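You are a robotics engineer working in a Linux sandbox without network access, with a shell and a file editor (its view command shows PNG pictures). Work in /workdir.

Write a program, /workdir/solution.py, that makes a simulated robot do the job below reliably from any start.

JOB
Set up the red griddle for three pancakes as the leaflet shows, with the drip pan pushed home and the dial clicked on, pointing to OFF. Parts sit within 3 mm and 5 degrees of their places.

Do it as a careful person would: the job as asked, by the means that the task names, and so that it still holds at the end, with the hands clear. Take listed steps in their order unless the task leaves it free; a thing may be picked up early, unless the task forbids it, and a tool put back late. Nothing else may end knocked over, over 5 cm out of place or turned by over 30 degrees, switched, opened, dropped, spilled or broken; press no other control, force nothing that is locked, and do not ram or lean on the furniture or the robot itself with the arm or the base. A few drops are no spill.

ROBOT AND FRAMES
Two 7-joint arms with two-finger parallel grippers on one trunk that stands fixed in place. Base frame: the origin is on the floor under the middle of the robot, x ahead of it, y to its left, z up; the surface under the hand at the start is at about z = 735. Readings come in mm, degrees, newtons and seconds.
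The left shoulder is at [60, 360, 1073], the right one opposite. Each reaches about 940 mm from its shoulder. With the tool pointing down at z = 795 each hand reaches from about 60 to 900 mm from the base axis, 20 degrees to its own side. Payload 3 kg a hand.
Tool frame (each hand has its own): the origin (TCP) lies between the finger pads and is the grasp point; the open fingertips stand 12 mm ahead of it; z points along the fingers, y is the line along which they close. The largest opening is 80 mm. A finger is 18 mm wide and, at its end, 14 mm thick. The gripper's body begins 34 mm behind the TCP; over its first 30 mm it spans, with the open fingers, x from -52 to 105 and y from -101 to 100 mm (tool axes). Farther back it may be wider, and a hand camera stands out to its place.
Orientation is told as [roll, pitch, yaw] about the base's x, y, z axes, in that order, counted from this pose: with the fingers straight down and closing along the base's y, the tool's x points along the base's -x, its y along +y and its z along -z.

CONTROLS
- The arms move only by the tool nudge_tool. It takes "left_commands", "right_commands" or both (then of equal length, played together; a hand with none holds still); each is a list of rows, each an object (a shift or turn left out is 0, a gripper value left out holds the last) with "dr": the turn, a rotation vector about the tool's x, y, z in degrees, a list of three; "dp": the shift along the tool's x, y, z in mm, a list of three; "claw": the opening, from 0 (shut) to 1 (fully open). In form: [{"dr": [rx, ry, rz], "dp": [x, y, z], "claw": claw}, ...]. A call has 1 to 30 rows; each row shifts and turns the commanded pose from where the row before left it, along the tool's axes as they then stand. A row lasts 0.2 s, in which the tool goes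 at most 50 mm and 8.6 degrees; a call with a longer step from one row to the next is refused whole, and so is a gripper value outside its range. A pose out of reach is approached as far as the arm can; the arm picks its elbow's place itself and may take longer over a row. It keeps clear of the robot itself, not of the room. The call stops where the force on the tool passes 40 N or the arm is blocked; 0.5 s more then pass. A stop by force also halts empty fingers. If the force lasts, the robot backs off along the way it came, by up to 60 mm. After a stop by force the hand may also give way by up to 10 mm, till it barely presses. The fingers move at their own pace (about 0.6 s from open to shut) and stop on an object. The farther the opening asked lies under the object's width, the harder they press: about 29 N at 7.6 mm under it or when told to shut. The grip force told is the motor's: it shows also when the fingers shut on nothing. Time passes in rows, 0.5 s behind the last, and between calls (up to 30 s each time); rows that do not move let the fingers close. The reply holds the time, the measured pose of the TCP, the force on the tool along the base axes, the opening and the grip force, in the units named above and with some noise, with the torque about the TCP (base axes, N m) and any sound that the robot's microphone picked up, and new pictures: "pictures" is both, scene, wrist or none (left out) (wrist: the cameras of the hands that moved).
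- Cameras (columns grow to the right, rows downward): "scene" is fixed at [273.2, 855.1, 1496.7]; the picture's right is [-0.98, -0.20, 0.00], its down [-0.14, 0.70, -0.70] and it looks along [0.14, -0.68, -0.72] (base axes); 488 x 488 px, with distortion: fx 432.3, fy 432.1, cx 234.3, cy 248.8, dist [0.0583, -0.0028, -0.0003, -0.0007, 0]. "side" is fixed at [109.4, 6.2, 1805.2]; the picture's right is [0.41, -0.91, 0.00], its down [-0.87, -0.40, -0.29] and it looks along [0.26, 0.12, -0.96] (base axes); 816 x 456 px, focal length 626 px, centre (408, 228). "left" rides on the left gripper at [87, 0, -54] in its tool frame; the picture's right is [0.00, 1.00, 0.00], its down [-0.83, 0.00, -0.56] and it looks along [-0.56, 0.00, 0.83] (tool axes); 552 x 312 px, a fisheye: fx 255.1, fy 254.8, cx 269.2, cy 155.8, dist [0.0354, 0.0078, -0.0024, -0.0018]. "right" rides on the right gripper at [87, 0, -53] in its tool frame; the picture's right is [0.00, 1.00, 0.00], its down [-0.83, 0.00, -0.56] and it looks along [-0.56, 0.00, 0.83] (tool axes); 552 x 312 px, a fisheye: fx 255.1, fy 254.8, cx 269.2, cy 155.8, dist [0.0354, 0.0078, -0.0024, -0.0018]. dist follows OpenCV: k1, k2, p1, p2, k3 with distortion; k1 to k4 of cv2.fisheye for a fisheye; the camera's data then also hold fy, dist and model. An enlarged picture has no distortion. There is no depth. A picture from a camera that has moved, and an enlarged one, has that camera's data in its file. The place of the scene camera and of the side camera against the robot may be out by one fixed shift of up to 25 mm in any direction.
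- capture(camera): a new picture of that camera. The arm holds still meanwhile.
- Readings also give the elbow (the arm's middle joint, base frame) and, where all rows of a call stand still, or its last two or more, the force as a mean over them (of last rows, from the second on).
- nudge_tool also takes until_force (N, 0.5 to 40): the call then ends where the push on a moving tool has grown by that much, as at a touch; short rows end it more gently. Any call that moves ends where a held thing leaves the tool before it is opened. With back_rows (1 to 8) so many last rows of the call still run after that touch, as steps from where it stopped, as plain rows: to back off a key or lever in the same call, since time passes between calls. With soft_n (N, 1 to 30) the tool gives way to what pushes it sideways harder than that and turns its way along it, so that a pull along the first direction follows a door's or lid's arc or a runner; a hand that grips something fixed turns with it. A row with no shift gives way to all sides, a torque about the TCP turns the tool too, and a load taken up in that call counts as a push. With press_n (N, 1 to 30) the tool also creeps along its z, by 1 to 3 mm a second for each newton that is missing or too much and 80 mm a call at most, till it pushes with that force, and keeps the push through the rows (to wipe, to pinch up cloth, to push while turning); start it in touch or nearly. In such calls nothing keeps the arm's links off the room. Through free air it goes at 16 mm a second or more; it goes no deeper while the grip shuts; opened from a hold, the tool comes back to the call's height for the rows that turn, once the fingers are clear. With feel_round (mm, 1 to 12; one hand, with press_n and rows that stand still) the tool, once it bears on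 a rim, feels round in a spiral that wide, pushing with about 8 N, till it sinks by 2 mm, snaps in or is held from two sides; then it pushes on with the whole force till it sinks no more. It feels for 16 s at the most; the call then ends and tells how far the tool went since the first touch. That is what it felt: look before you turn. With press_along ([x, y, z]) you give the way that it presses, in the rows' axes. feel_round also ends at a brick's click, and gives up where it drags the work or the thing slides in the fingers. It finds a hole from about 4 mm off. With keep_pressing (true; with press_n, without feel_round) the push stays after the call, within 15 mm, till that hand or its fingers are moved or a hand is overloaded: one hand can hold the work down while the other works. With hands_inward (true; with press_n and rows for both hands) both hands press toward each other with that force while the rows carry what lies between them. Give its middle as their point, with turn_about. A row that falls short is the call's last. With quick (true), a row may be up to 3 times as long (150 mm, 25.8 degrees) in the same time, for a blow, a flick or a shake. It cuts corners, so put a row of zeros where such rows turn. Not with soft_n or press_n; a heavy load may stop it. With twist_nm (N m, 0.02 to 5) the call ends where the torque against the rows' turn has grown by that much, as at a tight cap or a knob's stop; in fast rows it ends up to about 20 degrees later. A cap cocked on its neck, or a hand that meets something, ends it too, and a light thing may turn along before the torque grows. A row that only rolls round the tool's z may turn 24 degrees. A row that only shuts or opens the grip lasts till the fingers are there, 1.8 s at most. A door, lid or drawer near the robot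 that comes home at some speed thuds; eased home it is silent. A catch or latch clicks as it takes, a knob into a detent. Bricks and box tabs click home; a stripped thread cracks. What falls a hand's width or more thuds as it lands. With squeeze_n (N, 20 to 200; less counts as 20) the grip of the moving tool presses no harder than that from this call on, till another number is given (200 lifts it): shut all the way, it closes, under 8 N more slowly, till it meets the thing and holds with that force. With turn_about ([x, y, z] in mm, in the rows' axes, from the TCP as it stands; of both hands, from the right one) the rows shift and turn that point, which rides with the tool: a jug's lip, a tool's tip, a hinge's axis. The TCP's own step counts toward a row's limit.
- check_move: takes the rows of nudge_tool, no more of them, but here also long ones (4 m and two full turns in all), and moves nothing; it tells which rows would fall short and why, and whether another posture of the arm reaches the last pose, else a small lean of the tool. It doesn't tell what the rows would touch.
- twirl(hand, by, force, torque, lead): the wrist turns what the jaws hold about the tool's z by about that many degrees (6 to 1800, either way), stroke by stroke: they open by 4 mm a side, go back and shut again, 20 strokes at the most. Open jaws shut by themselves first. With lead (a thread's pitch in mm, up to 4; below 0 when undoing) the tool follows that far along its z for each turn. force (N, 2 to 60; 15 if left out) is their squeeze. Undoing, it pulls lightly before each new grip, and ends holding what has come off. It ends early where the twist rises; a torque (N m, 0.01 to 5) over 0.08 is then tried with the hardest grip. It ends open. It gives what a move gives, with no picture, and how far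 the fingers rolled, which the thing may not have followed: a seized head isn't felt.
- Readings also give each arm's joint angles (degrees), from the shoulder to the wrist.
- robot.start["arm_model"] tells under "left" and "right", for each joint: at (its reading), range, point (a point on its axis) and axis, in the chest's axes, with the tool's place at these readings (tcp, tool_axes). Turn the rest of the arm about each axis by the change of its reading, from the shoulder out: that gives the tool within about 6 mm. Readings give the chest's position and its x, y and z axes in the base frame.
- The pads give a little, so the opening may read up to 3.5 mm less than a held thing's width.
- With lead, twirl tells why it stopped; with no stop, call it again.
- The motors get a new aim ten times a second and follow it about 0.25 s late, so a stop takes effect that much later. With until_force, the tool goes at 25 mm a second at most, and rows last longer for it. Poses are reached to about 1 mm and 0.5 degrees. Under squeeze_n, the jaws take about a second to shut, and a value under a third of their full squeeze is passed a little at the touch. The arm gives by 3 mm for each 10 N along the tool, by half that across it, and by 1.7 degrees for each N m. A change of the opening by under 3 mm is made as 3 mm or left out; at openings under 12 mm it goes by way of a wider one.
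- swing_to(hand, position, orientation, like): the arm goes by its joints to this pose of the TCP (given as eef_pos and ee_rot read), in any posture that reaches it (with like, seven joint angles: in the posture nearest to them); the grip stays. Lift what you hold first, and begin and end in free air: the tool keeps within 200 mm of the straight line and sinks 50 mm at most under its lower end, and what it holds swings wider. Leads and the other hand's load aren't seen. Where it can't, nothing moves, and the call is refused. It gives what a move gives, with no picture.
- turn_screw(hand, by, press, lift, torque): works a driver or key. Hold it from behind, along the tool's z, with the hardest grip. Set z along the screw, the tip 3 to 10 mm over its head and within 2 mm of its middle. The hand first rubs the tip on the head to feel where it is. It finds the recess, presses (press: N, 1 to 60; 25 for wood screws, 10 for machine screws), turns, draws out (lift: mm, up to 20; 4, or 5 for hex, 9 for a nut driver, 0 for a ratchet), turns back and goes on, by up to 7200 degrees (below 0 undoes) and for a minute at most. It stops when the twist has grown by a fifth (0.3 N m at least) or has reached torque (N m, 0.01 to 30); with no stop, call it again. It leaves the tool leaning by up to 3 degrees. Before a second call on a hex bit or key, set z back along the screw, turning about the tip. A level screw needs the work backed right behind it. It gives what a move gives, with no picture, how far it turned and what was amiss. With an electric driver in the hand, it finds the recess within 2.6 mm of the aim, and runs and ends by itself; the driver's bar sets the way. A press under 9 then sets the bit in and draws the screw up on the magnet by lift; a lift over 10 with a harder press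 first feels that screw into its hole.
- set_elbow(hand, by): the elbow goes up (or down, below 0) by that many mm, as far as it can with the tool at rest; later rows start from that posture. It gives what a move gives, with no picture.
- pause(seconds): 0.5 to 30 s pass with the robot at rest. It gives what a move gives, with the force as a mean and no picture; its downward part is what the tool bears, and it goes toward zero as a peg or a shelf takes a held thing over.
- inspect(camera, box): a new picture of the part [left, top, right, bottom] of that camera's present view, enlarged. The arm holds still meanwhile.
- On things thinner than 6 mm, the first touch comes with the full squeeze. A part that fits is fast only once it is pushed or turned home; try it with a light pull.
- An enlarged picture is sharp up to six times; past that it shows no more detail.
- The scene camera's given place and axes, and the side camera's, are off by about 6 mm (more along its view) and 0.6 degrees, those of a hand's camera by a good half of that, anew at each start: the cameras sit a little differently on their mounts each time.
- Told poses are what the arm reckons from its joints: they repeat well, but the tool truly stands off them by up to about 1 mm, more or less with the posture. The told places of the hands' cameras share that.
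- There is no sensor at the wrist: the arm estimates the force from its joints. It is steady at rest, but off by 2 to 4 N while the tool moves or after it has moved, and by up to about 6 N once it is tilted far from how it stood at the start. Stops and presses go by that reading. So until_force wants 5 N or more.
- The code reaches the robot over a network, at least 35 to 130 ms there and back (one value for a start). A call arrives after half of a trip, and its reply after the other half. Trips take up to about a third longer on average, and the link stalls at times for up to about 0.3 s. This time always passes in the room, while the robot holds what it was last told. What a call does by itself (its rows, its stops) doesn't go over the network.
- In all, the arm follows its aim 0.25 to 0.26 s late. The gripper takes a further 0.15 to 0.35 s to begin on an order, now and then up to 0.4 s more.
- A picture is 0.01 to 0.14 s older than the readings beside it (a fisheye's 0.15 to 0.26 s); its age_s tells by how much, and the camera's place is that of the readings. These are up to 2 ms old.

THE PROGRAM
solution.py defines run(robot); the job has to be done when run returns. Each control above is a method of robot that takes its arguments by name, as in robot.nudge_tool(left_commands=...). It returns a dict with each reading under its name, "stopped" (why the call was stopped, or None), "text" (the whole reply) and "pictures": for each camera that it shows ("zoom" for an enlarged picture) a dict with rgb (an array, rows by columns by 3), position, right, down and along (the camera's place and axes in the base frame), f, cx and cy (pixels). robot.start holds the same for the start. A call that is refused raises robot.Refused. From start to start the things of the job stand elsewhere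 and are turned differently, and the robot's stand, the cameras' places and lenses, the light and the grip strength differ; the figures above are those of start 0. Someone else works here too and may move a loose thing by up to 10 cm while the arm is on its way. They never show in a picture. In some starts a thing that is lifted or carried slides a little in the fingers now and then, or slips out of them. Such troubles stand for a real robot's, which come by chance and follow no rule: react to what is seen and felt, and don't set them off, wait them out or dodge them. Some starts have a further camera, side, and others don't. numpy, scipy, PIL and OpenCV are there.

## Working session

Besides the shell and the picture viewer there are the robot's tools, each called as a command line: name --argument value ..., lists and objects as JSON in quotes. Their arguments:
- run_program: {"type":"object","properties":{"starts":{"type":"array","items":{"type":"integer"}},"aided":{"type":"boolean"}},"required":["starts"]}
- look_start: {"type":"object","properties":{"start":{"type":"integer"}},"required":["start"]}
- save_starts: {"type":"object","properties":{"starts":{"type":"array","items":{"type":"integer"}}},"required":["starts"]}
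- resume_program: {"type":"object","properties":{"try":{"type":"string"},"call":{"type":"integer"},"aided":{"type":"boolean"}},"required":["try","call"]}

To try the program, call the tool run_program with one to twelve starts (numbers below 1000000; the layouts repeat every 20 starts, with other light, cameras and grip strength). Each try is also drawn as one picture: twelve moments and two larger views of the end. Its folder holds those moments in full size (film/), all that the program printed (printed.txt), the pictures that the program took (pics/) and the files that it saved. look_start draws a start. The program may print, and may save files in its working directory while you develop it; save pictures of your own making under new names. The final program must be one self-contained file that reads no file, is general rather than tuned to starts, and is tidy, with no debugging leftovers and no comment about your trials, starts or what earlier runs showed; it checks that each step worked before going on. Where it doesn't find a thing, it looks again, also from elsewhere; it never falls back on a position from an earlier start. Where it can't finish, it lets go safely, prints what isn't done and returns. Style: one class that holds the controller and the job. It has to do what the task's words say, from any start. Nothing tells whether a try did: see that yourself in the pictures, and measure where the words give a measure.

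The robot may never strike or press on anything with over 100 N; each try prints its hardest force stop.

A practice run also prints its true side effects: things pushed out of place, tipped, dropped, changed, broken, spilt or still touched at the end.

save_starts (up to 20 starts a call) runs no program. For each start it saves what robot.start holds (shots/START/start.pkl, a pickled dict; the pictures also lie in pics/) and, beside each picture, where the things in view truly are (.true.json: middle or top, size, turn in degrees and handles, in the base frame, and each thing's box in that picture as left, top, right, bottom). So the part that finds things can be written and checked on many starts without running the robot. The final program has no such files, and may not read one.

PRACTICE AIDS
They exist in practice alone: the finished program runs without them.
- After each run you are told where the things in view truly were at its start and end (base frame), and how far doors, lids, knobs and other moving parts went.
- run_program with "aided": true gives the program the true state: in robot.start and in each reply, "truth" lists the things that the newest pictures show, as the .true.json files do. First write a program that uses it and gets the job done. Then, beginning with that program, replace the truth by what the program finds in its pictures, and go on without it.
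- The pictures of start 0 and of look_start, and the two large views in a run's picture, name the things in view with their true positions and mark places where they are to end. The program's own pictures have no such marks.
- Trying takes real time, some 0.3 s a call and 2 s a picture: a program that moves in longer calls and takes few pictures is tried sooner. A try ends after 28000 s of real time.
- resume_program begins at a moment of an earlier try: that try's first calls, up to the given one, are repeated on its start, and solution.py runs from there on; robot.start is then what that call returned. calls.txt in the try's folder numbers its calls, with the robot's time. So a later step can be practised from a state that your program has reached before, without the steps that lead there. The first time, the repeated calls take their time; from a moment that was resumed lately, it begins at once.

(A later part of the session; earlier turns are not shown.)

```bash
cd /workdir; cat src/10_shapes.py src/20_arm.py
```

```text
RECESS = shift(0, 31, 46.2)
SEATS = [shift(x, -5, 5) for x in (-86, 0, 86)]
SLOT = shift(-70, -66.5, 10)
SHAFT = shift(99.7, -58, 48.5)
LEVEL = (5, 5, 0.3, 0.02, 0.02, 3)

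SHAPES = {
    "griddle": shape(
        [line((-113, 31 + 29 * row, 46.2), (113, 31 + 29 * row, 46.2), thin=1, step=8) for row in (-1, 0, 1)]
        + [line((115 * s, 31 - 2 * s, 46.2), (115 * s, 31 - 27 * s, 46.2), thin=1, step=3) for s in (-1, 1)]
        + [frame(132.2, 47.2, 46.2, 1, y=31, corner=2), frame(135.8, 50.8, 52, -1, y=31), frame(143.1, 57.6, 52, y=31, corner=10),
           line((-133, -88, 46), (133, -88, 46)), line((-155, -66, 46), (-155, 66, 46)), line((155, -66, 46), (155, 66, 46)),
           circle(4.6, 46, x=33.5, y=-56, count=12), circle(9, 47.5, -1, x=99.7, y=-58, count=20)],
        [block((-155, -88, 0), (155, 88, 46), 9), frame(140, 54, 52, y=31, corner=0)[:, :3], carry(SHAFT, lathe((3, 0), (3, 12)))], 46,
        boxes=[[(-154, -87, 0), (154, 87, 45.5)], [(-142, -26, 45), (142, -20, 51.6)], [(-142, 82, 45), (142, 88, 51.6)],
               [(-142, -20, 45), (-136, 82, 51.6)], [(136, -20, 45), (142, 82, 51.6)]], typical=0.9, yaw_step=4),
    "leaflet": shape(
        [line((-200, 0, 4), (200, 0, 4), step=12)] + [line((210 * s, 3, 9), (210 * s, 90, 159), step=12) for s in (-1, 1)],
        [line((-210, 0.58 * z, z + 4), (210, 0.58 * z, z + 4), step=12)[:, :3] for z in range(0, 265, 10)], 4),
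    "plate": shape(
        [frame(135, 50, 5, 0, -1, step=7), frame(135, 50, 0, 0, 1, step=7),
         line((-125, 48.7, 29.7), (125, 48.7, 29.7), (0, -1, 0), facing=(0, -1, 0), step=8),
         line((-125, 45, 5), (125, 45, 5), (0, 1, 0), facing=(0, -1, 0), step=8)]
        + [circle(radius, z, darker, facing, seat[0, 3], seat[1, 3], 28) for seat in SEATS
           for radius, z, darker, facing in ((34.6, 9, 1, 1), (34.6, 5, -1, 1), (33, 9, -1, -1), (31.8, 5, 1, -1))],
        [block((-135, -50, 0), (135, 50, 5), 9), block((-131, 45, 5), (131, 49, 30))], 5,
        boxes=[[(-134.5, -49.5, 0.3), (134.5, 49.5, 4.7)], [(-130, 45.5, 4), (130, 48.3, 29.3)]],
        dark=[(x, y, 5) for x in range(-120, 121, 40) for y in (-40, 0, 36)], yaw_step=4, keyed=True,
        tilts=[turn(x, y) for x in range(-24, 25, 12) for y in range(-14, 15, 7)],
        grips=[grip(shift(x, 47, 23) @ turn(z=yaw), 20, 4.5, cost=abs(x) / 30) for x in (0, -30, 30) for yaw in (0, 180)],
        turning=[way for yaw in (0, 180) for way in all_round(shift(0, 47, 20) @ turn(z=yaw), 20, 4.5)]),
    "ring": shape(
        [circle(29.9, 40, -1), circle(30.9, 40, 0, -1), circle(29.9, 0, 0, -1), circle(30.9, 0, 0, 1)],
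        [lathe((31, 0), (31, 40))], 30, tubes=[(30.4, 0.3, 39.6, False)], outlines=[(30.9, 2, 38, 0)], typical=0.66,
        tilts=[turn(x) for x in (30, 60, 90)], reversible=True,
        grips=[grip(shift(0, 0, 38), 77, 61.5, slant, abs(slant) / 20) for slant in (0, -15, 15, -25)]
        + [grip(shift(0, 30.4 * s, 40), 18, 2.5, slant, 1.5 + abs(slant) / 20) for s in (-1, 1) for slant in (0, -20)],
        turning=all_round(shift(z=31), 77, 61.5)),
    "collar": shape(
        [circle(28, 52, -1), circle(28.5, 52, 0, -1), circle(28, 0, 0, -1), circle(28.5, 0, 0, 1)],
        [lathe((28.5, 0), (28.5, 52))], 40, tubes=[(28.25, 0.2, 51.7, False)], outlines=[(28.5, 2, 50, 0)], typical=0.84,
        tilts=[turn(x) for x in (30, 60, 90)], reversible=True,
        grips=[grip(shift(0, 28.2 * s, 54), 18, 2.2, slant, abs(slant) / 15) for s in (-1, 1) for slant in (0, -15)],
        turning=all_round(shift(z=41), 74, 51, shut=49)),
    "cover": shape(
        [circle(37.4, 0), circle(37.5, 3.5, 0, -1), circle(11, 88.4, -1, -1, count=40), circle(11, 78, -1, 1, count=40)],
        [lathe((39, 0), (39, 52), (34, 62), (22, 69), (11, 71), (11, 90), (0, 90))], 84,
        tubes=[(10.5, 78.5, 88, True)], outlines=[(39, 4, 48, 0), (11, 79, 87, -1)], dark=circle(4, 90, count=4)[:, :3],
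        mark=np.vstack([circle(11, 88.4, count=40), circle(11, 82, count=24)]), typical=0.68,
        tilts=[turn(x) for x in (30, 60, 90, 115)],
        grips=[grip(shift(z=85), 46, 21.5, slant, abs(slant) / 15) for slant in (0, -15)],
        turning=all_round(shift(z=84), 46, 21.5)),
    "pan": shape(
        [line((29.4 * s, -18, 16), (29.4 * s, 41, 16), step=4) for s in (-1, 1)] + [line((-25, 45.4, 16), (25, 45.4, 16), step=4)],
        [block((-30, -22, 0), (30, 46, 16)), block((-35, -25, 0), (35, -22, 22)), block((-13, -46, 3), (13, -26, 19))], 16,
        boxes=[[(-34.5, -24.8, 0.9), (34.5, -22.4, 21.6)], [(-12.4, -45.2, 3.4), (12.4, -24, 18.6)], [(-29, -22, 0.5), (29, 45, 15)]],
        blocks=[((-34.9, -25.2, 0.5), (34.9, -22, 22), 1), ((-12.8, -45.6, 3), (12.8, -26, 19), 1)],
        dark=[(x, y, z) for x in (-7, 7) for y in (-40, -32) for z in (3, 19)], typical=0.72, yaw_step=10, keyed=True,
        tilts=[turn(x) for x in (-30, 30, -150, 150, 180)] + [turn(y=y) for y in (-30, 30, -90, 90, -150, 150)],
        grips=[grip(shift(0, -37.5, 16.5) @ turn(z=90), 44, 26, slant, slant / 30) for slant in (0, 10)],
        turning=[way for s in (-1, 1) for z in (7, 15) for way in all_round(shift(0, -37, z) @ turn(z=90 * s), 44, 26)]
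        + [way for s in (-1, 1) for way in all_round(shift(0, -38, 11) @ turn(x=90 * s), 36, 17)]),
    "dial": shape(
        [circle(16.2, 0, 0, 1, count=32), circle(16.2, 2.6, count=32), circle(13.4, 3.3, -1, 1, count=32),
         circle(13.4, 16.9, count=32), circle(12.2, 18.2, 0, 1, count=32)],
        [lathe((16, 0), (13, 18), (0, 18))], 14, tubes=[(12.8, 0, 16.3, True), (15.6, 0.2, 2.3, True)], outlines=[(13.4, 4, 16, 0)],
        dark=[(0, y, 18.6) for y in (3, 6, 9)], typical=0.66, keyed=True, tilts=[turn(x) for x in (40, 100, 140, 180)],
        grips=[grip(shift(z=17) @ turn(z=yaw), 46, 28, slant, slant / 40) for yaw in range(0, 360, 15) for slant in (0, 10, 18)],
        turning=[way for z in (3, 13) for way in all_round(shift(z=z), 50, 29.5)]),
}
KIT = {"plate": 1, "ring": 3, "collar": 3, "cover": 3, "pan": 1, "dial": 1}

# The leaflet's steps, each row of seats from its far end so that nothing is carried over what is already in place.
STEPS = ([("plate", RECESS)] + [("ring", RECESS @ seat) for seat in SEATS[::-1]]
         + [(kind, RECESS @ seat) for kind in ("collar", "cover") for seat in SEATS] + [("pan", SLOT), ("dial", SHAFT)])


def way_in(route, base=None, touch=6, past=1.5, mouth=0.0, feel=0, presses=(), askew=25, braced=False):
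    """How a part goes in. route are offsets from its place: it is measured at the first, along with the part base that it
    has to fit into, and goes by feel from the last, aiming past its place until the force touch. Nearer than mouth it
    has entered; if not, it may feel round by so many mm. presses are the forces that are tried until it snaps home.
    It is gripped anew if it sits more than askew in the fingers. If braced, the other hand holds the griddle for it."""
    route = np.array(route, float)
    return SimpleNamespace(route=route, ahead=-route[-1] / length(route[-1]), base=base, touch=touch, past=past,
                           mouth=mouth, feel=feel, presses=presses, askew=askew, braced=braced)


WAYS = {
    "plate": way_in([(0, -70, 45), (0, 0, 16)], touch=7, mouth=3.5, feel=5),
    "ring": way_in([(0, 0, 14)], "plate", mouth=2.5, feel=3),
    "collar": way_in([(0, 0, 48)], "ring", past=-0.5),
    "cover": way_in([(0, 0, 60)], past=1.0),
    "pan": way_in([(0, -45, 70), (0, -80, 70), (0, -80, 0)], touch=32, past=10, mouth=66, askew=12, braced=True),
    "dial": way_in([(0, 0, 22)], past=0, mouth=9, feel=4, presses=(30, 36), askew=12),
}

# Where, in the griddle's frame, a part may be set down for a while: in front of it and on the two boards.
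SPOTS = [(x, -165) for x in (0, 55, -55, 110, -110)] + [(x, y) for x in (-350, -270, 270, 350) for y in (-110, -20)]

# The fingertips of the free hand while it holds the griddle down, clear of the covers, the controls and the other hand.
BRACES = {"left": shift(-149, 40, 46) @ turn(y=-45) @ turn(z=135) @ DOWN,
          "right": shift(70, -74, 46) @ turn(z=-30) @ turn(y=38) @ turn(z=255) @ DOWN}


class GriddleJob:
    def __init__(self, robot):
        self.robot = robot
        self.reading = dict(robot.start)
        self.stopped = None
        self.heard = ""
        self.rng = np.random.default_rng(0)
        self.griddle = None
        self.things = []
        self.ghosts = []
        self.barred = []
        self.working = HANDS[0]
        self.bracing = None
        self.held = {hand: None for hand in HANDS}
        self.mount = {hand: inverse(self.tool(hand)) @ self.told_camera(robot.start["pictures"][hand]) for hand in HANDS}
        self.mount_error = {hand: np.eye(4) for hand in HANDS}
        self.shoulder = {hand: np.add(robot.start["chest position"], robot.start["arm_model"][hand]["point"][0])
                         for hand in HANDS}

    # ------------------------------------------------------------------ arms

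    def call(self, control, **arguments):
        reply = getattr(self.robot, control)(**arguments)
        self.reading.update(reply)
        self.heard += " ".join(row for row in reply["text"].splitlines() if row.startswith("heard"))
        return reply

    def tool(self, hand):
        pose = shift(*self.reading[hand + "_eef_pos"])
        pose[:3, :3] = Rotation.from_euler("xyz", self.reading[hand + "_ee_rot"], degrees=True).as_matrix()
        return pose @ DOWN

    def width(self, hand):
        return self.reading[hand + "_grip_width"]

    def bearing(self, hand, pose):
        offset = pose[:3, 3] - self.shoulder[hand]
        return np.degrees(np.arctan2(offset[1], offset[0]))

    def wrist_yaw(self, hand, pose):
        """The tool's yaw, counted through the range of the last joint rather than across its gap."""
        middle = self.bearing(hand, pose) - 45 * SIDE[hand]
        return middle + wrap(heading(pose @ DOWN) - middle)

    def strain(self, hand, pose):
        """0 for a pose that the arm takes with its elbow up and room to spare, 1 or more at its limits."""
        flange = pose[:3, 3] - 207 * pose[:3, 2] - self.shoulder[hand]
        across = flange - (flange @ pose[:3, 2]) * pose[:3, 2]
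        wrist = flange - 88 * across / length(across)
        twist = abs(self.wrist_yaw(hand, pose) - self.bearing(hand, pose) + 45 * SIDE[hand])
        return max(0.0, (length(wrist) - 640) / 70, (340 - length(wrist[:2])) / 110, (twist - 125) / 35)

    def path(self, hand, start, goal, step, sweep=8.0):
        """Poses along a straight line, with lean and yaw changing evenly, at most step mm and sweep degrees apart."""
        yaws = [self.wrist_yaw(hand, pose) for pose in (start, goal)]
        leans = [rotvec(pose @ DOWN @ turn(z=-yaw)) for pose, yaw in zip((start, goal), yaws)]
        way = goal[:3, 3] - start[:3, 3]
        count = int(max(length(way) / step, (abs(yaws[1] - yaws[0]) + length(leans[1] - leans[0])) / sweep)) + 1
        return [shift(*(start[:3, 3] + t * way)) @ turn(*(leans[0] + t * (leans[1] - leans[0])))
                @ turn(z=yaws[0] + t * (yaws[1] - yaws[0])) @ DOWN for t in np.arange(1, count + 1) / count]

    def trace(self, hand, stops, step, sweep=8.0):
        return stops[:1] + [pose for a, b in zip(stops, stops[1:]) for pose in self.path(hand, a, b, step, sweep)]

    def rows(self, hand, stops, step, sweep=8.0):
        poses = self.trace(hand, stops, step, sweep)
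        steps = [inverse(a) @ b for a, b in zip(poses, poses[1:])]
        return [{"dp": s[:3, 3].tolist(), "dr": rotvec(s).tolist()} for s in steps]

    def crossing(self, hand, start, goal, level):
        """The stops of a way at a level from over one pose to over another, bent away from the shoulder if need be."""
        poses = self.trace(hand, [raised(start, level), raised(goal, level)], 30)
        spokes = np.array([pose[:2, 3] - self.shoulder[hand][:2] for pose in poses])
        radii = length(spokes)
        nearest = radii.argmin()
        lack = min(radii[0], radii[-1], 450) - radii[nearest]
        bend = [shift(*spokes[nearest] * lack / radii[nearest]) @ poses[nearest]] if lack > 10 else []
        return [poses[0], *bend, poses[-1]]

    def nudge(self, hand, rows, **options):
        for first in range(0, len(rows), 30):
            self.stopped = self.call("nudge_tool", **{hand + "_commands": rows[first:first + 30]}, **options)["stopped"]
            if self.stopped:
                break
        if part := self.held[hand]:
            part.pose = self.tool(hand) @ part.in_hand
            part.lost |= "left the tool" in (self.stopped or "")

    def miss(self, hand, goal):
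        return length((self.tool(hand) - goal)[:3, 3]), angle_between(self.tool(hand), goal)

    def reached(self, hand, goal):
        distance, angle = self.miss(hand, goal)
        return not self.stopped and distance < 8 and angle < 3

    def move(self, hand, *goals, step=45.0, rest=0, **options):
        """Goes through the goals on straight lines, and rests for so many rows."""
        self.nudge(hand, self.rows(hand, [self.tool(hand), *goals], step) + [{} for _ in range(rest)], **options)

    def set_opening(self, hand, opening):
        self.nudge(hand, [{"claw": opening / OPENING}, {}, {}])

    def can_follow(self, hand, *legs):
        """Whether the arm, from its present posture, could cross to each list of poses in turn and go through it."""
        stops = [self.tool(hand)]
        for leg in legs:
            stops += self.crossing(hand, stops[-1], leg[0], leg[0][2, 3]) + leg[1:]
        try:
            return "every row is in reach" in self.robot.check_move(**{hand + "_commands": self.rows(hand, stops, 600, 70)})["text"]
        except self.robot.Refused:
            return False

    def swing(self, hand, pose):
        """Takes the empty hand high over a pose, with the arm in a posture like the one that it began in."""
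        self.move(hand, raised(self.tool(hand), TABLE + 330))
        pose = raised(pose, TABLE + 330) @ DOWN
        try:
            self.call("swing_to", hand=hand, position=pose[:3, 3].tolist(), like=self.robot.start[hand + "_joint angles"],
                      orientation=Rotation.from_matrix(pose[:3, :3]).as_euler("xyz", degrees=True).tolist())
        except self.robot.Refused:
            return False
        return True

    def twisted(self, hand):
        return abs(self.reading[hand + "_joint angles"][2]) > 70

    def park(self, hand):
        """Takes the empty hand up and out of the other's way."""
        home = shift(540, 700 * SIDE[hand], TABLE + 330) @ DOWN
        if self.miss(hand, home)[0] > 20:
            self.move(hand, *self.crossing(hand, self.tool(hand), home, TABLE + 300))
        if self.miss(hand, home)[0] > 20 or self.twisted(hand):
            self.swing(hand, home)

    def use(self, hand):
        self.working = hand
        self.park(other(hand))
```

```bash
cd /workdir; cat src/30_camera.py src/40_find.py
```

```text
    # ------------------------------------------------------------------ pictures

    @staticmethod
    def told_camera(picture):
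        pose = shift(*picture["position"])
        pose[:3, :3] = Rotation.from_matrix(np.c_[picture["right"], picture["down"], picture["along"]]).as_matrix()
        return pose

    def camera(self, view):
        return view.told @ self.mount_error[view.hand]

    def project(self, view, points):
        """Pixels of base-frame points, and the mm that one pixel spans at each."""
        local = carry(inverse(self.camera(view)), points)
        scale = np.maximum(local[..., 2], 1.0) / view.f
        return local[..., :2] / scale[..., None] + view.centre, scale

    def picture(self, hand, target=None, size=None):
        """An enlarged picture, about size mm wide, of a point; without one, of all that fits."""
        lens = self.robot.start["pictures"][hand]
        rows, columns = lens["rgb"].shape[:2]
        half, centre = rows // 2 - 1, np.array([lens["cx"], lens["cy"]])
        if target is not None:
            local = carry(inverse(self.tool(hand) @ self.mount[hand]), target)
            off_axis = np.arctan2(length(local[:2]), local[2])
            centre = centre + lens["f"] * off_axis * local[:2] / max(length(local[:2]), 1e-6)
            half = int(np.clip(lens["f"] * np.arctan(size / 2 / length(local)), columns / 12, half))
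        u, v = np.clip(centre, half, [columns - 1 - half, rows - 1 - half]).astype(int).tolist()
        zoom = self.call("inspect", camera=hand, box=[u - half, v - half, u + half, v + half])["pictures"]["zoom"]
        return SimpleNamespace(hand=hand, tool=self.tool(hand), width=self.width(hand), told=self.told_camera(zoom),
                               f=zoom["f"], centre=np.array([zoom["cx"], zoom["cy"]]), rgb=zoom["rgb"], cache={})

    def viewpoint(self, hand, target, distance, yaw, slant):
        """The tool pose from which the camera sees the target along its axis, slant off the vertical."""
        mount = self.mount[hand]
        pitch = np.degrees(np.arccos(mount[2, 2])) - slant
        pose = turn(z=yaw) @ turn(y=pitch) @ DOWN
        return shift(*(target - carry(pose @ mount, (0, 0, distance)))) @ pose

    @staticmethod
    def slopes(view, blur):
        """The colour gradients of a picture at one blur, and the size of those that are only grain."""
        if blur not in view.cache:
            image = cv2.GaussianBlur(np.sqrt(view.rgb.astype(np.float32) / 255), (0, 0), blur)
            dx, dy = (cv2.Sobel(image, cv2.CV_32F, k, 1 - k, scale=blur / 8) for k in (1, 0))
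            grain = np.percentile(np.sqrt((dx[::4, ::4] ** 2 + dy[::4, ::4] ** 2).sum(2)), 30)
            view.cache[blur] = dx, dy, 2 * float(grain) + 0.002
        return view.cache[blur]

    def directions(self, view, spread):
        """Per pixel, the doubled angle of the edges within spread pixels, as a vector whose length is their certainty."""
        if ("directions", spread) not in view.cache:
            dx, dy, grain = self.slopes(view, 1.0)
            xx, yy, xy = (dx * dx).sum(2), (dy * dy).sum(2), (dx * dy).sum(2)
            field = np.dstack([xx - yy, 2 * xy, xx + yy]) / np.sqrt(xx + yy + grain ** 2)[..., None]
            field = cv2.GaussianBlur(field, (0, 0), spread)
            view.cache["directions", spread] = field[..., :2] / (field[..., 2:] + grain)
        return view.cache["directions", spread]

    @staticmethod
    def sample(image, pixels):
        flat = pixels.reshape(-1, 2).astype(np.float32)
        padded = np.resize(flat, (len(flat) // 1024 + 1, 1024, 2))
        values = cv2.remap(image, padded, None, cv2.INTER_LINEAR, borderMode=cv2.BORDER_REPLICATE)
        return values.reshape(-1, *image.shape[2:])[:len(flat)].reshape(*pixels.shape[:-1], *image.shape[2:])

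    def in_sight(self, view, points, others=()):
        """Which points are in the picture and hidden neither by the fingers nor by other things."""
        pixels, _ = self.project(view, points)
        seen = ((pixels > 4) & (pixels < len(view.rgb) - 5)).all(1)
        eye = self.camera(view)[:3, 3]
        solids = [(view.tool, gripper(view.width)[5:] + [[-1], [1]], ())]
        for pose, boxes, tubes in solids + [(item.pose, SHAPES[item.kind].boxes, SHAPES[item.kind].tubes) for item in others]:
            back = inverse(pose)
            seen[seen] = ~crosses(carry(back, points[seen]), carry(back, eye), boxes, tubes)
        return seen

    @staticmethod
    def outline(kind, eye):
        """The rows of a shape's edges that an eye in its frame can see."""
        model = SHAPES[kind]
        rows = [model.edges]
        for radius, low, high, darker in model.outlines:
            if length(eye[:2]) > 1.3 * radius:
                for s in (-1, 1):
                    angle = np.arctan2(eye[1], eye[0]) + s * np.arccos(radius / length(eye[:2]))
                    out = np.array([np.cos(angle), np.sin(angle), 0])
                    rows.append(line(radius * out + low * UP, radius * out + high * UP, darker * out, step=(high - low) / 9))
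        rows = np.vstack(rows + [side for solid in model.blocks for side in silhouette(*solid, eye)])
        rows = rows[((eye - rows[:, :3]) * rows[:, 10:]).sum(1) >= 0]
        return rows[~crosses(rows[:, :3], eye, model.boxes, model.tubes)]

    def edges(self, view, kind, pose, others=()):
        rows = self.outline(kind, carry(inverse(pose), self.camera(view)[:3, 3]))
        return rows[self.in_sight(view, carry(pose, rows[:, :3]), others)]

    def normals(self, view, points, tangents):
        pixels, scale = self.project(view, points)
        along = self.project(view, points + 0.1 * tangents)[0] - pixels
        along /= length(along)[..., None] + 1e-12
        return pixels, np.stack([-along[..., 1], along[..., 0]], -1), scale

    # ------------------------------------------------------------------ fitting

    def match(self, view, rows, pose, reach):
        """For each row of edges, the nearby edge in the picture: its pixel, the normal and its strength (0 to 1)."""
        points = carry(pose, rows[:, :3])
        pixels, normal, scale = self.normals(view, points, rows[:, 3:6] @ pose[:3, :3].T)
        darker = self.project(view, points + 0.1 * rows[:, 6:9] @ pose[:3, :3].T)[0] - pixels
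        sign = np.where(length(rows[:, 6:9]) > 0, -np.sign((darker * normal).sum(1)), 0)[:, None]
        span = max(2.0, reach / np.median(scale))
        blur = 1.0 if span < 12 else 2.0
        dx, dy, grain = self.slopes(view, blur)
        offsets = np.linspace(-span, span, int(np.clip(4 * span / blur, 12, 80)) // 2 * 2 + 1)
        across = pixels[:, None] + offsets[:, None] * normal[:, None]
        tangent = np.c_[normal[:, 1], -normal[:, 0]]
        spots = across + np.array([-2.0, 0, 2.0])[:, None, None, None] * blur * tangent[:, None]
        gx, gy = self.sample(dx, spots).mean(0), self.sample(dy, spots).mean(0)
        over = gx * normal[:, None, :1] + gy * normal[:, None, 1:]
        aslant = gx * tangent[:, None, :1] + gy * tangent[:, None, 1:]
        response = np.maximum(length(over) - 1.5 * length(aslant), 0) * (sign * over.sum(2) >= 0)
        valley = np.gradient(over.mean(2), offsets, axis=1) * 3 * blur
        response = np.where(rows[:, 9:10] > 0, np.maximum(valley, 0), response)
        left, mid, right = response[:, :-2], response[:, 1:-1], response[:, 2:]
        merit = np.sqrt(mid) * ((mid > left) & (mid >= right)) * np.exp(-0.7 * (offsets[1:-1] / span) ** 2)
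        index = np.arange(len(rows)), merit.argmax(1)
        fraction = 0.5 * (left - right)[index] / np.minimum((left - 2 * mid + right)[index], -1e-9)
        found = offsets[1:-1][index[1]] + np.clip(fraction, -1, 1) * (offsets[1] - offsets[0])
        strength = (merit[index] > 0) * mid[index] ** 2 / (mid[index] ** 2 + grain ** 2)
        return pixels + found[:, None] * normal, normal, strength

    def fit(self, kind, pose, views, reach=3.0, doubt=(5, 5, 5, 5, 5, 5), others=(), calibrate=False):
        """Moves a shape onto its edges in the views. doubt says how far the first pose may be off along and about
        the base axes. With calibrate, the camera's mount is fitted too. Returns the pose and the share of edges found."""
        hand = views[0].hand
        stiffness = 1 / np.square([*doubt, 3, 3, 3, 0.4, 0.4, 0.4])
        total = np.zeros(12)
        free = 12 if calibrate else 6
        share = 0.0
        for reach in np.geomspace(reach, 0.7, 5):
            matches = [(view, rows, *self.match(view, rows, pose, reach))
                       for view, rows in ((view, self.edges(view, kind, pose, others)) for view in views) if len(rows) > 5]
            if not matches:
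                return pose, 0.0
            for _ in range(4):
                pivot = carry(pose, SHAPES[kind].pivot)
                jacobians, errors, weights, hits = [], [], [], []
                for view, rows, goal, normal, strength in matches:
                    camera = self.camera(view)
                    points = carry(pose, rows[:, :3])
                    local = carry(inverse(camera), points)
                    pixels, scale = self.project(view, points)
                    error = ((pixels - goal) * normal).sum(1) * scale
                    pull = np.c_[normal, -(normal * local[:, :2]).sum(1) / local[:, 2]]
                    in_base = pull @ camera[:3, :3].T
                    jacobians.append(np.c_[in_base, np.radians(np.cross(points - pivot, in_base)),
                                           -pull, -np.radians(np.cross(local, pull))])
                    noise = np.hypot(scale, 0.25)
                    errors.append(error)
                    weights.append(strength / noise ** 2 / (1 + (error / np.maximum(0.3 * reach, 0.6 * noise)) ** 2) ** 2 / 4)
                    hits.append(strength * (abs(error) < 0.4 + noise))
                jacobian, error, weight = np.vstack(jacobians)[:, :free], np.concatenate(errors), np.concatenate(weights)
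                step = -np.linalg.solve(jacobian.T * weight @ jacobian + np.diag(stiffness[:free]),
                                        jacobian.T @ (weight * error) + (stiffness * total)[:free])
                total[:free] += step
                pose = displaced(pose, step, pivot)
                if calibrate:
                    self.mount_error[hand] = self.mount_error[hand] @ shift(*step[6:9]) @ turn(*step[9:])
                share = float(np.concatenate(hits).mean())
        return pose, share

    def agreement(self, view, rows, poses, blur):
        """For each pose and row, how well the picture's edges within about blur mm run along the row (-1 to 1)."""
        turns = poses[:, :3, :3].transpose(0, 2, 1)
        pixels, normal, scale = self.normals(view, rows[:, :3] @ turns + poses[:, None, :3, 3], rows[:, 3:6] @ turns)
        spread = float(2.0 ** np.clip(np.round(np.log2(blur / np.median(scale))), 0, 4))
        field = self.sample(self.directions(view, spread), pixels)
        return field[..., 0] * (normal[..., 0] ** 2 - normal[..., 1] ** 2) + field[..., 1] * 2 * normal[..., 0] * normal[..., 1]

    def search(self, kind, pose, views, doubt, others=(), rounds=6, count=160):
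        """Tries poses at random round the given one, ever closer to the best. Returns that and its agreement."""
        doubt = np.array(doubt, float)
        pivot = carry(pose, SHAPES[kind].pivot)
        seen = [(view, rows[::len(rows) // 70 + 1]) for view, rows in
                ((view, self.edges(view, kind, pose, others)) for view in views) if len(rows) > 10]
        if not seen:
            return pose, 0.0
        mean, cover = np.zeros(6), np.diag(doubt ** 2)
        for blur in np.geomspace(max(doubt[0] / 2, 1.0), 0.8, rounds):
            steps = self.rng.multivariate_normal(mean, cover, count, method="cholesky")
            steps[0] = mean
            poses = np.tile(pose, (count, 1, 1))
            turns = Rotation.from_rotvec(steps[:, 3:], degrees=True).as_matrix()
            poses[:, :3, :3] = turns @ pose[:3, :3]
            poses[:, :3, 3] = turns @ (pose[:3, 3] - pivot) + pivot + steps[:, :3]
            scores = np.hstack([self.agreement(view, rows, poses, blur) for view, rows in seen]).mean(1)
            best = np.argsort(0.004 * ((steps / doubt) ** 2).sum(1) - scores)[:count // 10]
            mean, cover = steps[best].mean(0), 1.2 * np.cov(steps[best].T) + 0.15 * cover
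        return poses[best[0]], float(scores[best[0]])

    def brightness(self, views, part):
        """How bright a part's dark points are, as a share of the light parts of their pictures; 0 if none is in sight."""
        points, shares = carry(part.pose, SHAPES[part.kind].dark), []
        for view in views:
            pixels = self.project(view, points[self.in_sight(view, points, [part])])[0]
            if len(pixels):
                shares += list(self.sample(view.rgb, pixels).max(1) / np.percentile(view.rgb[::8, ::8].max(2), 85))
        return np.median(shares) if shares else 0.0

    def shade(self, views, points):
        return sum(self.sample(view.rgb, self.project(view, points)[0]).mean(-1) for view in views)

    def pointing(self, pose, views):
        """The pose of the dial turned to the way that the dark strip on its top is seen to run."""
        radii, across = np.arange(2, 10.1, 0.5), np.linspace(-3, 3, 41)
        strip = np.stack(np.meshgrid(across, radii, [18.6]), -1)[:, :, 0]
        turns = [pose @ turn(z=angle) for angle in range(0, 360, 3)]
        pose = turns[self.shade(views, np.array([carry(turned, strip[6:, 20]) for turned in turns])).mean(1).argmin()]
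        for _ in range(2):
            shade = self.shade(views, carry(pose, strip))
            dark = np.maximum((shade.min(1) + np.percentile(shade, 75))[:, None] / 2 - shade, 1e-3)
            pose = pose @ turn(z=-np.degrees(np.arctan(theilslopes(dark @ across / dark.sum(1), radii)[0])))
        return pose

    def recognise(self, kind, guess, views, doubt, others=(), count=160):
        """Searches and fits a shape near a pose. Its merit is about 1 where the thing is there, and under SURE if not."""
        model = SHAPES[kind]
        pose, share = self.fit(kind, self.search(kind, guess, views, doubt, others, count=count)[0], views, 2.0, doubt, others)
        if not model.yaw_step:
            pose = pose @ turn(z=-heading(inverse(guess) @ pose))
        if kind == "dial" and lean(pose) < UPSET:
            pose = self.pointing(pose, views)
        part = thing(kind, pose)
        sunk = TABLE - surface(part)[:, 2].min()
        pale = self.brightness(views, part) if len(model.dark) and (kind != "dial" or lean(pose) < UPSET) else 0.0
        return pose, share / model.typical - 0.05 * max(0.0, sunk - 3) - max(0.0, pale - 0.75)

    def recognise_resting(self, kind, guess, views, doubt, others=(), count=160):
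        """As recognise, for a part that is more likely to stand level than to lean a little."""
        pose, merit = self.recognise(kind, guess, views, doubt, others, count)
        level = [self.recognise(kind, levelled(start), views, (1.5, 1.5, 1, 0.2, 0.2, 1), others)
                 for start in (pose, guess) if lean(start) < 7 and merit > 0.4]
        return max([(pose, merit)] + level, key=lambda found: found[1] + 0.1 * (lean(found[0]) < 1))
    # ------------------------------------------------------------------ finding things

    def plan_view(self, view, low, high, z, step):
        """The picture laid on a level plane: the plane's points, their colours and which of them the view sees."""
        points = np.stack(np.meshgrid(np.arange(low[0], high[0], step), np.arange(low[1], high[1], step), [z]), -1)[:, :, 0]
        seen = self.in_sight(view, points.reshape(-1, 3)).reshape(points.shape[:2])
        return points, self.sample(view.rgb, self.project(view, points)[0]).astype(float), seen

    def spot_griddle(self, view):
        """A first pose of the griddle, from the shape of its red top; None if that isn't in the picture."""
        points, colour, seen = self.plan_view(view, (200, -400), (950, 750), TABLE + 46, 3.0)
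        red = seen & (colour[..., 0] > 1.7 * colour[..., 1]) & (colour[..., 0] > 50) & (colour[..., 2] > 0.72 * colour[..., 1])
        count, labels, stats, _ = cv2.connectedComponentsWithStats(cv2.morphologyEx(red.astype(np.uint8), cv2.MORPH_CLOSE, np.ones((3, 3))))
        if count < 2 or stats[1:, cv2.CC_STAT_AREA].max() < 600:
            return None
        middle = points[labels == 1 + stats[1:, cv2.CC_STAT_AREA].argmax()].mean(0)
        poses = np.array([shift(middle[0], middle[1], TABLE) @ turn(z=yaw) @ shift(x, y)
                          for yaw in range(-138, -41, SHAPES["griddle"].yaw_step)
                          for x in range(-60, 61, 6) for y in range(0, 85, 6)])
        scores = self.agreement(view, SHAPES["griddle"].edges[::4], poses, 3.0).mean(1)
        tries = [self.fit("griddle", self.search("griddle", poses[i], [view], (4, 4, 2, 0.1, 0.1, 2))[0], [view], doubt=LEVEL)
                 for i in np.argsort(-scores)[:4]]
        pose, share = max(tries, key=lambda found: found[1])
        return pose if share > 0.3 else None

    def spot_leaflet(self, views):
        """Notes the leaflet that stands behind the griddle, so that the hands keep clear of it."""
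        poses = np.array([self.griddle.pose @ shift(x, y) @ turn(z=yaw)
                          for x in range(-250, 251, 10) for y in range(100, 280, 6) for yaw in range(-21, 22, 3)])
        rows = SHAPES["leaflet"].edges[::2]
        points = rows[:, :3] @ poses[:, :3, :3].transpose(0, 2, 1) + poses[:, None, :3, 3]
        scores = np.zeros(len(poses))
        for view in views:
            inside = (abs(self.project(view, points)[0] - len(view.rgb) / 2) < len(view.rgb) / 2 - 4).all(-1)
            if inside.any():
                scores += (self.agreement(view, rows, poses, 4.0) * inside).sum(1)
        pose, share = self.fit("leaflet", poses[scores.argmax()], views, 6.0, LEVEL)
        if share > 0.35:
            self.things.append(thing("leaflet", pose))

    def solve_mount(self, hand, views, guess):
        """Finds how the hand's camera really sits, from views of the griddle from several sides. Returns the
        griddle's pose, or None if the views don't agree on it."""
        corners = carry(RECESS, [(x, y, 0) for x in (-130, 130) for y in (-100, 50)])
        loose, sightings = (7, 7, 6, 0.6, 0.6, 1.5), []
        self.mount_error[hand] = np.eye(4)
        for view in views:
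            pose, share = max((self.fit("griddle", self.search("griddle", guess, [view], loose, count=300)[0], [view], doubt=loose)
                               for _ in range(3)), key=lambda found: found[1])
            if share > 0.6:
                sightings.append((view, carry(inverse(view.told) @ pose, corners)))
        if len(sightings) < 3:
            return None

        def unpack(x):
            return shift(*x[:3]) @ turn(*x[3:6]), shift(*x[6:8], TABLE - guess[2, 3]) @ guess @ turn(z=x[8])

        def errors(x):
            mount_error, pose = unpack(x)
            gaps = [carry(view.told @ mount_error, local) - carry(pose, corners) for view, local in sightings]
            return np.r_[np.ravel(gaps) / 0.6, x[:3] / 3, x[3:6] / 0.4]

        self.mount_error[hand], pose = unpack(least_squares(errors, np.zeros(9), loss="soft_l1").x)
        pose, share = self.fit("griddle", pose, [view for view, _ in sightings], 2.0, LEVEL, calibrate=True)
        return pose if share > 0.6 else None

    def edge_map(self, views, low, high):
        """For each point of a grid by height, x and y, the quadratic form that tells how well an edge in a given
        direction through it agrees with the views. It is padded all round."""
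        z, x, y = np.meshgrid(TABLE + np.arange(0, 156, LAYER), *(np.arange(low[k], high[k], CELL) for k in (0, 1)), indexing="ij")
        grid = np.stack([x, y, z], -1)
        total, count = np.zeros((len(PAIRS), *x.shape), np.float32), np.zeros(x.shape, np.float32)
        for view in views:
            seen = self.in_sight(view, grid[5].reshape(-1, 3)).reshape(x.shape[1:])
            if seen.sum() < 100:
                continue
            rows, columns = (slice(index.min(), index.max() + 2) for index in np.nonzero(seen))
            pixels, scale = self.project(view, grid[:, rows, columns])
            inside = seen[rows, columns] & ((pixels > 3) & (pixels < len(view.rgb) - 4)).all(-1)
            field = inside * (self.sample(self.directions(view, float(np.clip(np.round(2 / np.median(scale)), 2, 8))), pixels) @ (1, -1j))
            spots = pixels @ (1, 1j)
            ways = [np.gradient(spots, step, axis=axis) for axis, step in ((1, CELL), (2, CELL), (0, LAYER))]
            field /= (abs(ways[0]) ** 2 + abs(ways[1]) ** 2) / 2
            for layer, (i, k) in zip(total, PAIRS):
                layer[:, rows, columns] -= (field * ways[i] * ways[k]).real * (1 + (i != k))
            count[:, rows, columns] += inside
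        return np.pad(total / (count + 0.5), ((0, 0), (0, 0), (PAD, PAD), (PAD, PAD)))

    @staticmethod
    def score_map(edge_map, rows, rest):
        """How well the edges of a shape at the pose rest agree with an edge map, for each shift over its grid."""
        score = np.zeros(np.subtract(edge_map.shape[2:], 2 * PAD), np.float32)
        cells = np.round(carry(rest, rows[:, :3]) / (CELL, CELL, LAYER)).astype(int) + (PAD, PAD, 0)
        tangents = rows[:, 3:6] @ rest[:3, :3].T
        for (x, y, z), weights in zip(cells, tangents[:, PAIRS].prod(2)):
            for k in np.flatnonzero(abs(weights) > 0.08):
                window = edge_map[k, np.clip(z, 0, edge_map.shape[1] - 1), x:x + score.shape[0], y:y + score.shape[1]]
                cv2.scaleAdd(window, weights[k], score, score)
        return score / np.sqrt((tangents[:, :2] ** 2).sum())

    def proposals(self, kind, edge_map, low, tilts, floors, count):
        """The parts of a kind, tilted in one of some ways and at one of some heights, that best match an edge map."""
        model, peaks = SHAPES[kind], []
        for tilt in tilts:
            rows = self.outline(kind, carry(inverse(tilt), 350 * UP)) if model.mark is None or lean(tilt) > 1 else model.mark
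            rows = rows[np.linspace(0, len(rows) - 1, 64).astype(int)]
            yaws = range(0, 360, model.yaw_step or (15 if 1 < lean(tilt) < 179 else 360))
            for rest in [shift(z=floor) @ turn(z=yaw) @ standing(kind, tilt) for yaw in yaws for floor in floors]:
                score = self.score_map(edge_map, rows, rest)
                for _ in range(min(count, 3 + 100 // len(yaws))):
                    x, y = np.unravel_index(score.argmax(), score.shape)
                    peaks.append((score[x, y], thing(kind, shift(low[0] + x * CELL, low[1] + y * CELL, TABLE) @ rest)))
                    score[max(0, x - 7):x + 8, max(0, y - 7):y + 8] = -np.inf
        chosen = []
        for _, part in sorted(peaks, key=lambda peak: -peak[0]):
            if not any(alike(part, earlier) for earlier in chosen) and self.fits_in(part):
                chosen.append(part)
                if len(chosen) == count:
                    break
        return chosen

    def best_views(self, views, part, count=4):
        """The views that show most of a thing, from nearest above it."""
        shown = [self.in_sight(view, surface(part)[::9]).mean() for view in views]
        merit = [share / length(self.camera(view)[:3, 3] - centre(part)) for share, view in zip(shown, views)]
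        return [views[i] for i in np.argsort(merit)[::-1][:count] if shown[i] > 0.4]

    def sightings(self, views, parts):
        """Proposed parts fitted to the views, each with its merit. Where one wasn't there before, it takes more to count."""
        found = []
        for part in parts:
            tilt = 4 if part.kind == "plate" else 6 if lean(part.pose) < 1 else 9
            part.pose, merit = self.recognise_resting(part.kind, part.pose, self.best_views(views, part), (3, 3, 3, tilt, tilt, 4))
            found.append((merit - 0.25 * sum(ghost.kind == part.kind and alike(part, ghost) for ghost in self.ghosts), part))
        return found

    def detect(self, views, low, high, fallen=False):
        """Adds the missing parts that the views show between two corners of the table; with fallen, also in odd poses."""
        edge_map, found = self.edge_map(views, low, high), []
        floors = (1, 7, 48) if fallen else (1, 7)
        for kind in filter(self.missing, KIT):
            upright = self.sightings(views, self.proposals(kind, edge_map, low, [np.eye(4)], floors, 2 * self.missing(kind) + 4))
            found += upright
            if fallen and sum(merit > 1.1 and self.fits_in(part) for merit, part in upright) < self.missing(kind):
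                found += self.sightings(views, self.proposals(kind, edge_map, low, SHAPES[kind].tilts, floors, 16))
        for merit, part in sorted(found, key=lambda sighting: -sighting[0]):
            if merit > SURE and self.missing(part.kind) and self.fits_in(part):
                self.things.append(part)

    def missing(self, kind):
        return KIT[kind] - sum(item.kind == kind for item in self.things)

    def fits_in(self, part):
        """Whether a sighting rests on something, and lies in nothing that is known to be there."""
        model, middle = SHAPES[part.kind], centre(part)[None]
        for item in self.things:
            solid = SHAPES[item.kind].boxes if item.kind in ("griddle", "plate") else SHAPES[item.kind].bounds
            nests = item.place is not None and item.kind in ("ring", "collar") and item.kind != part.kind
            if not nests and (gap(item.pose, solid, middle) < 1 or gap(part.pose, model.bounds, centre(item)[None]) < 1):
                return False
        return (surface(part)[:, 2].min() < TABLE + BOARD + 7
                or any(gap(part.pose, model.bounds, surface(item)) < 8 for item in self.things if item.kind != "leaflet"))
```

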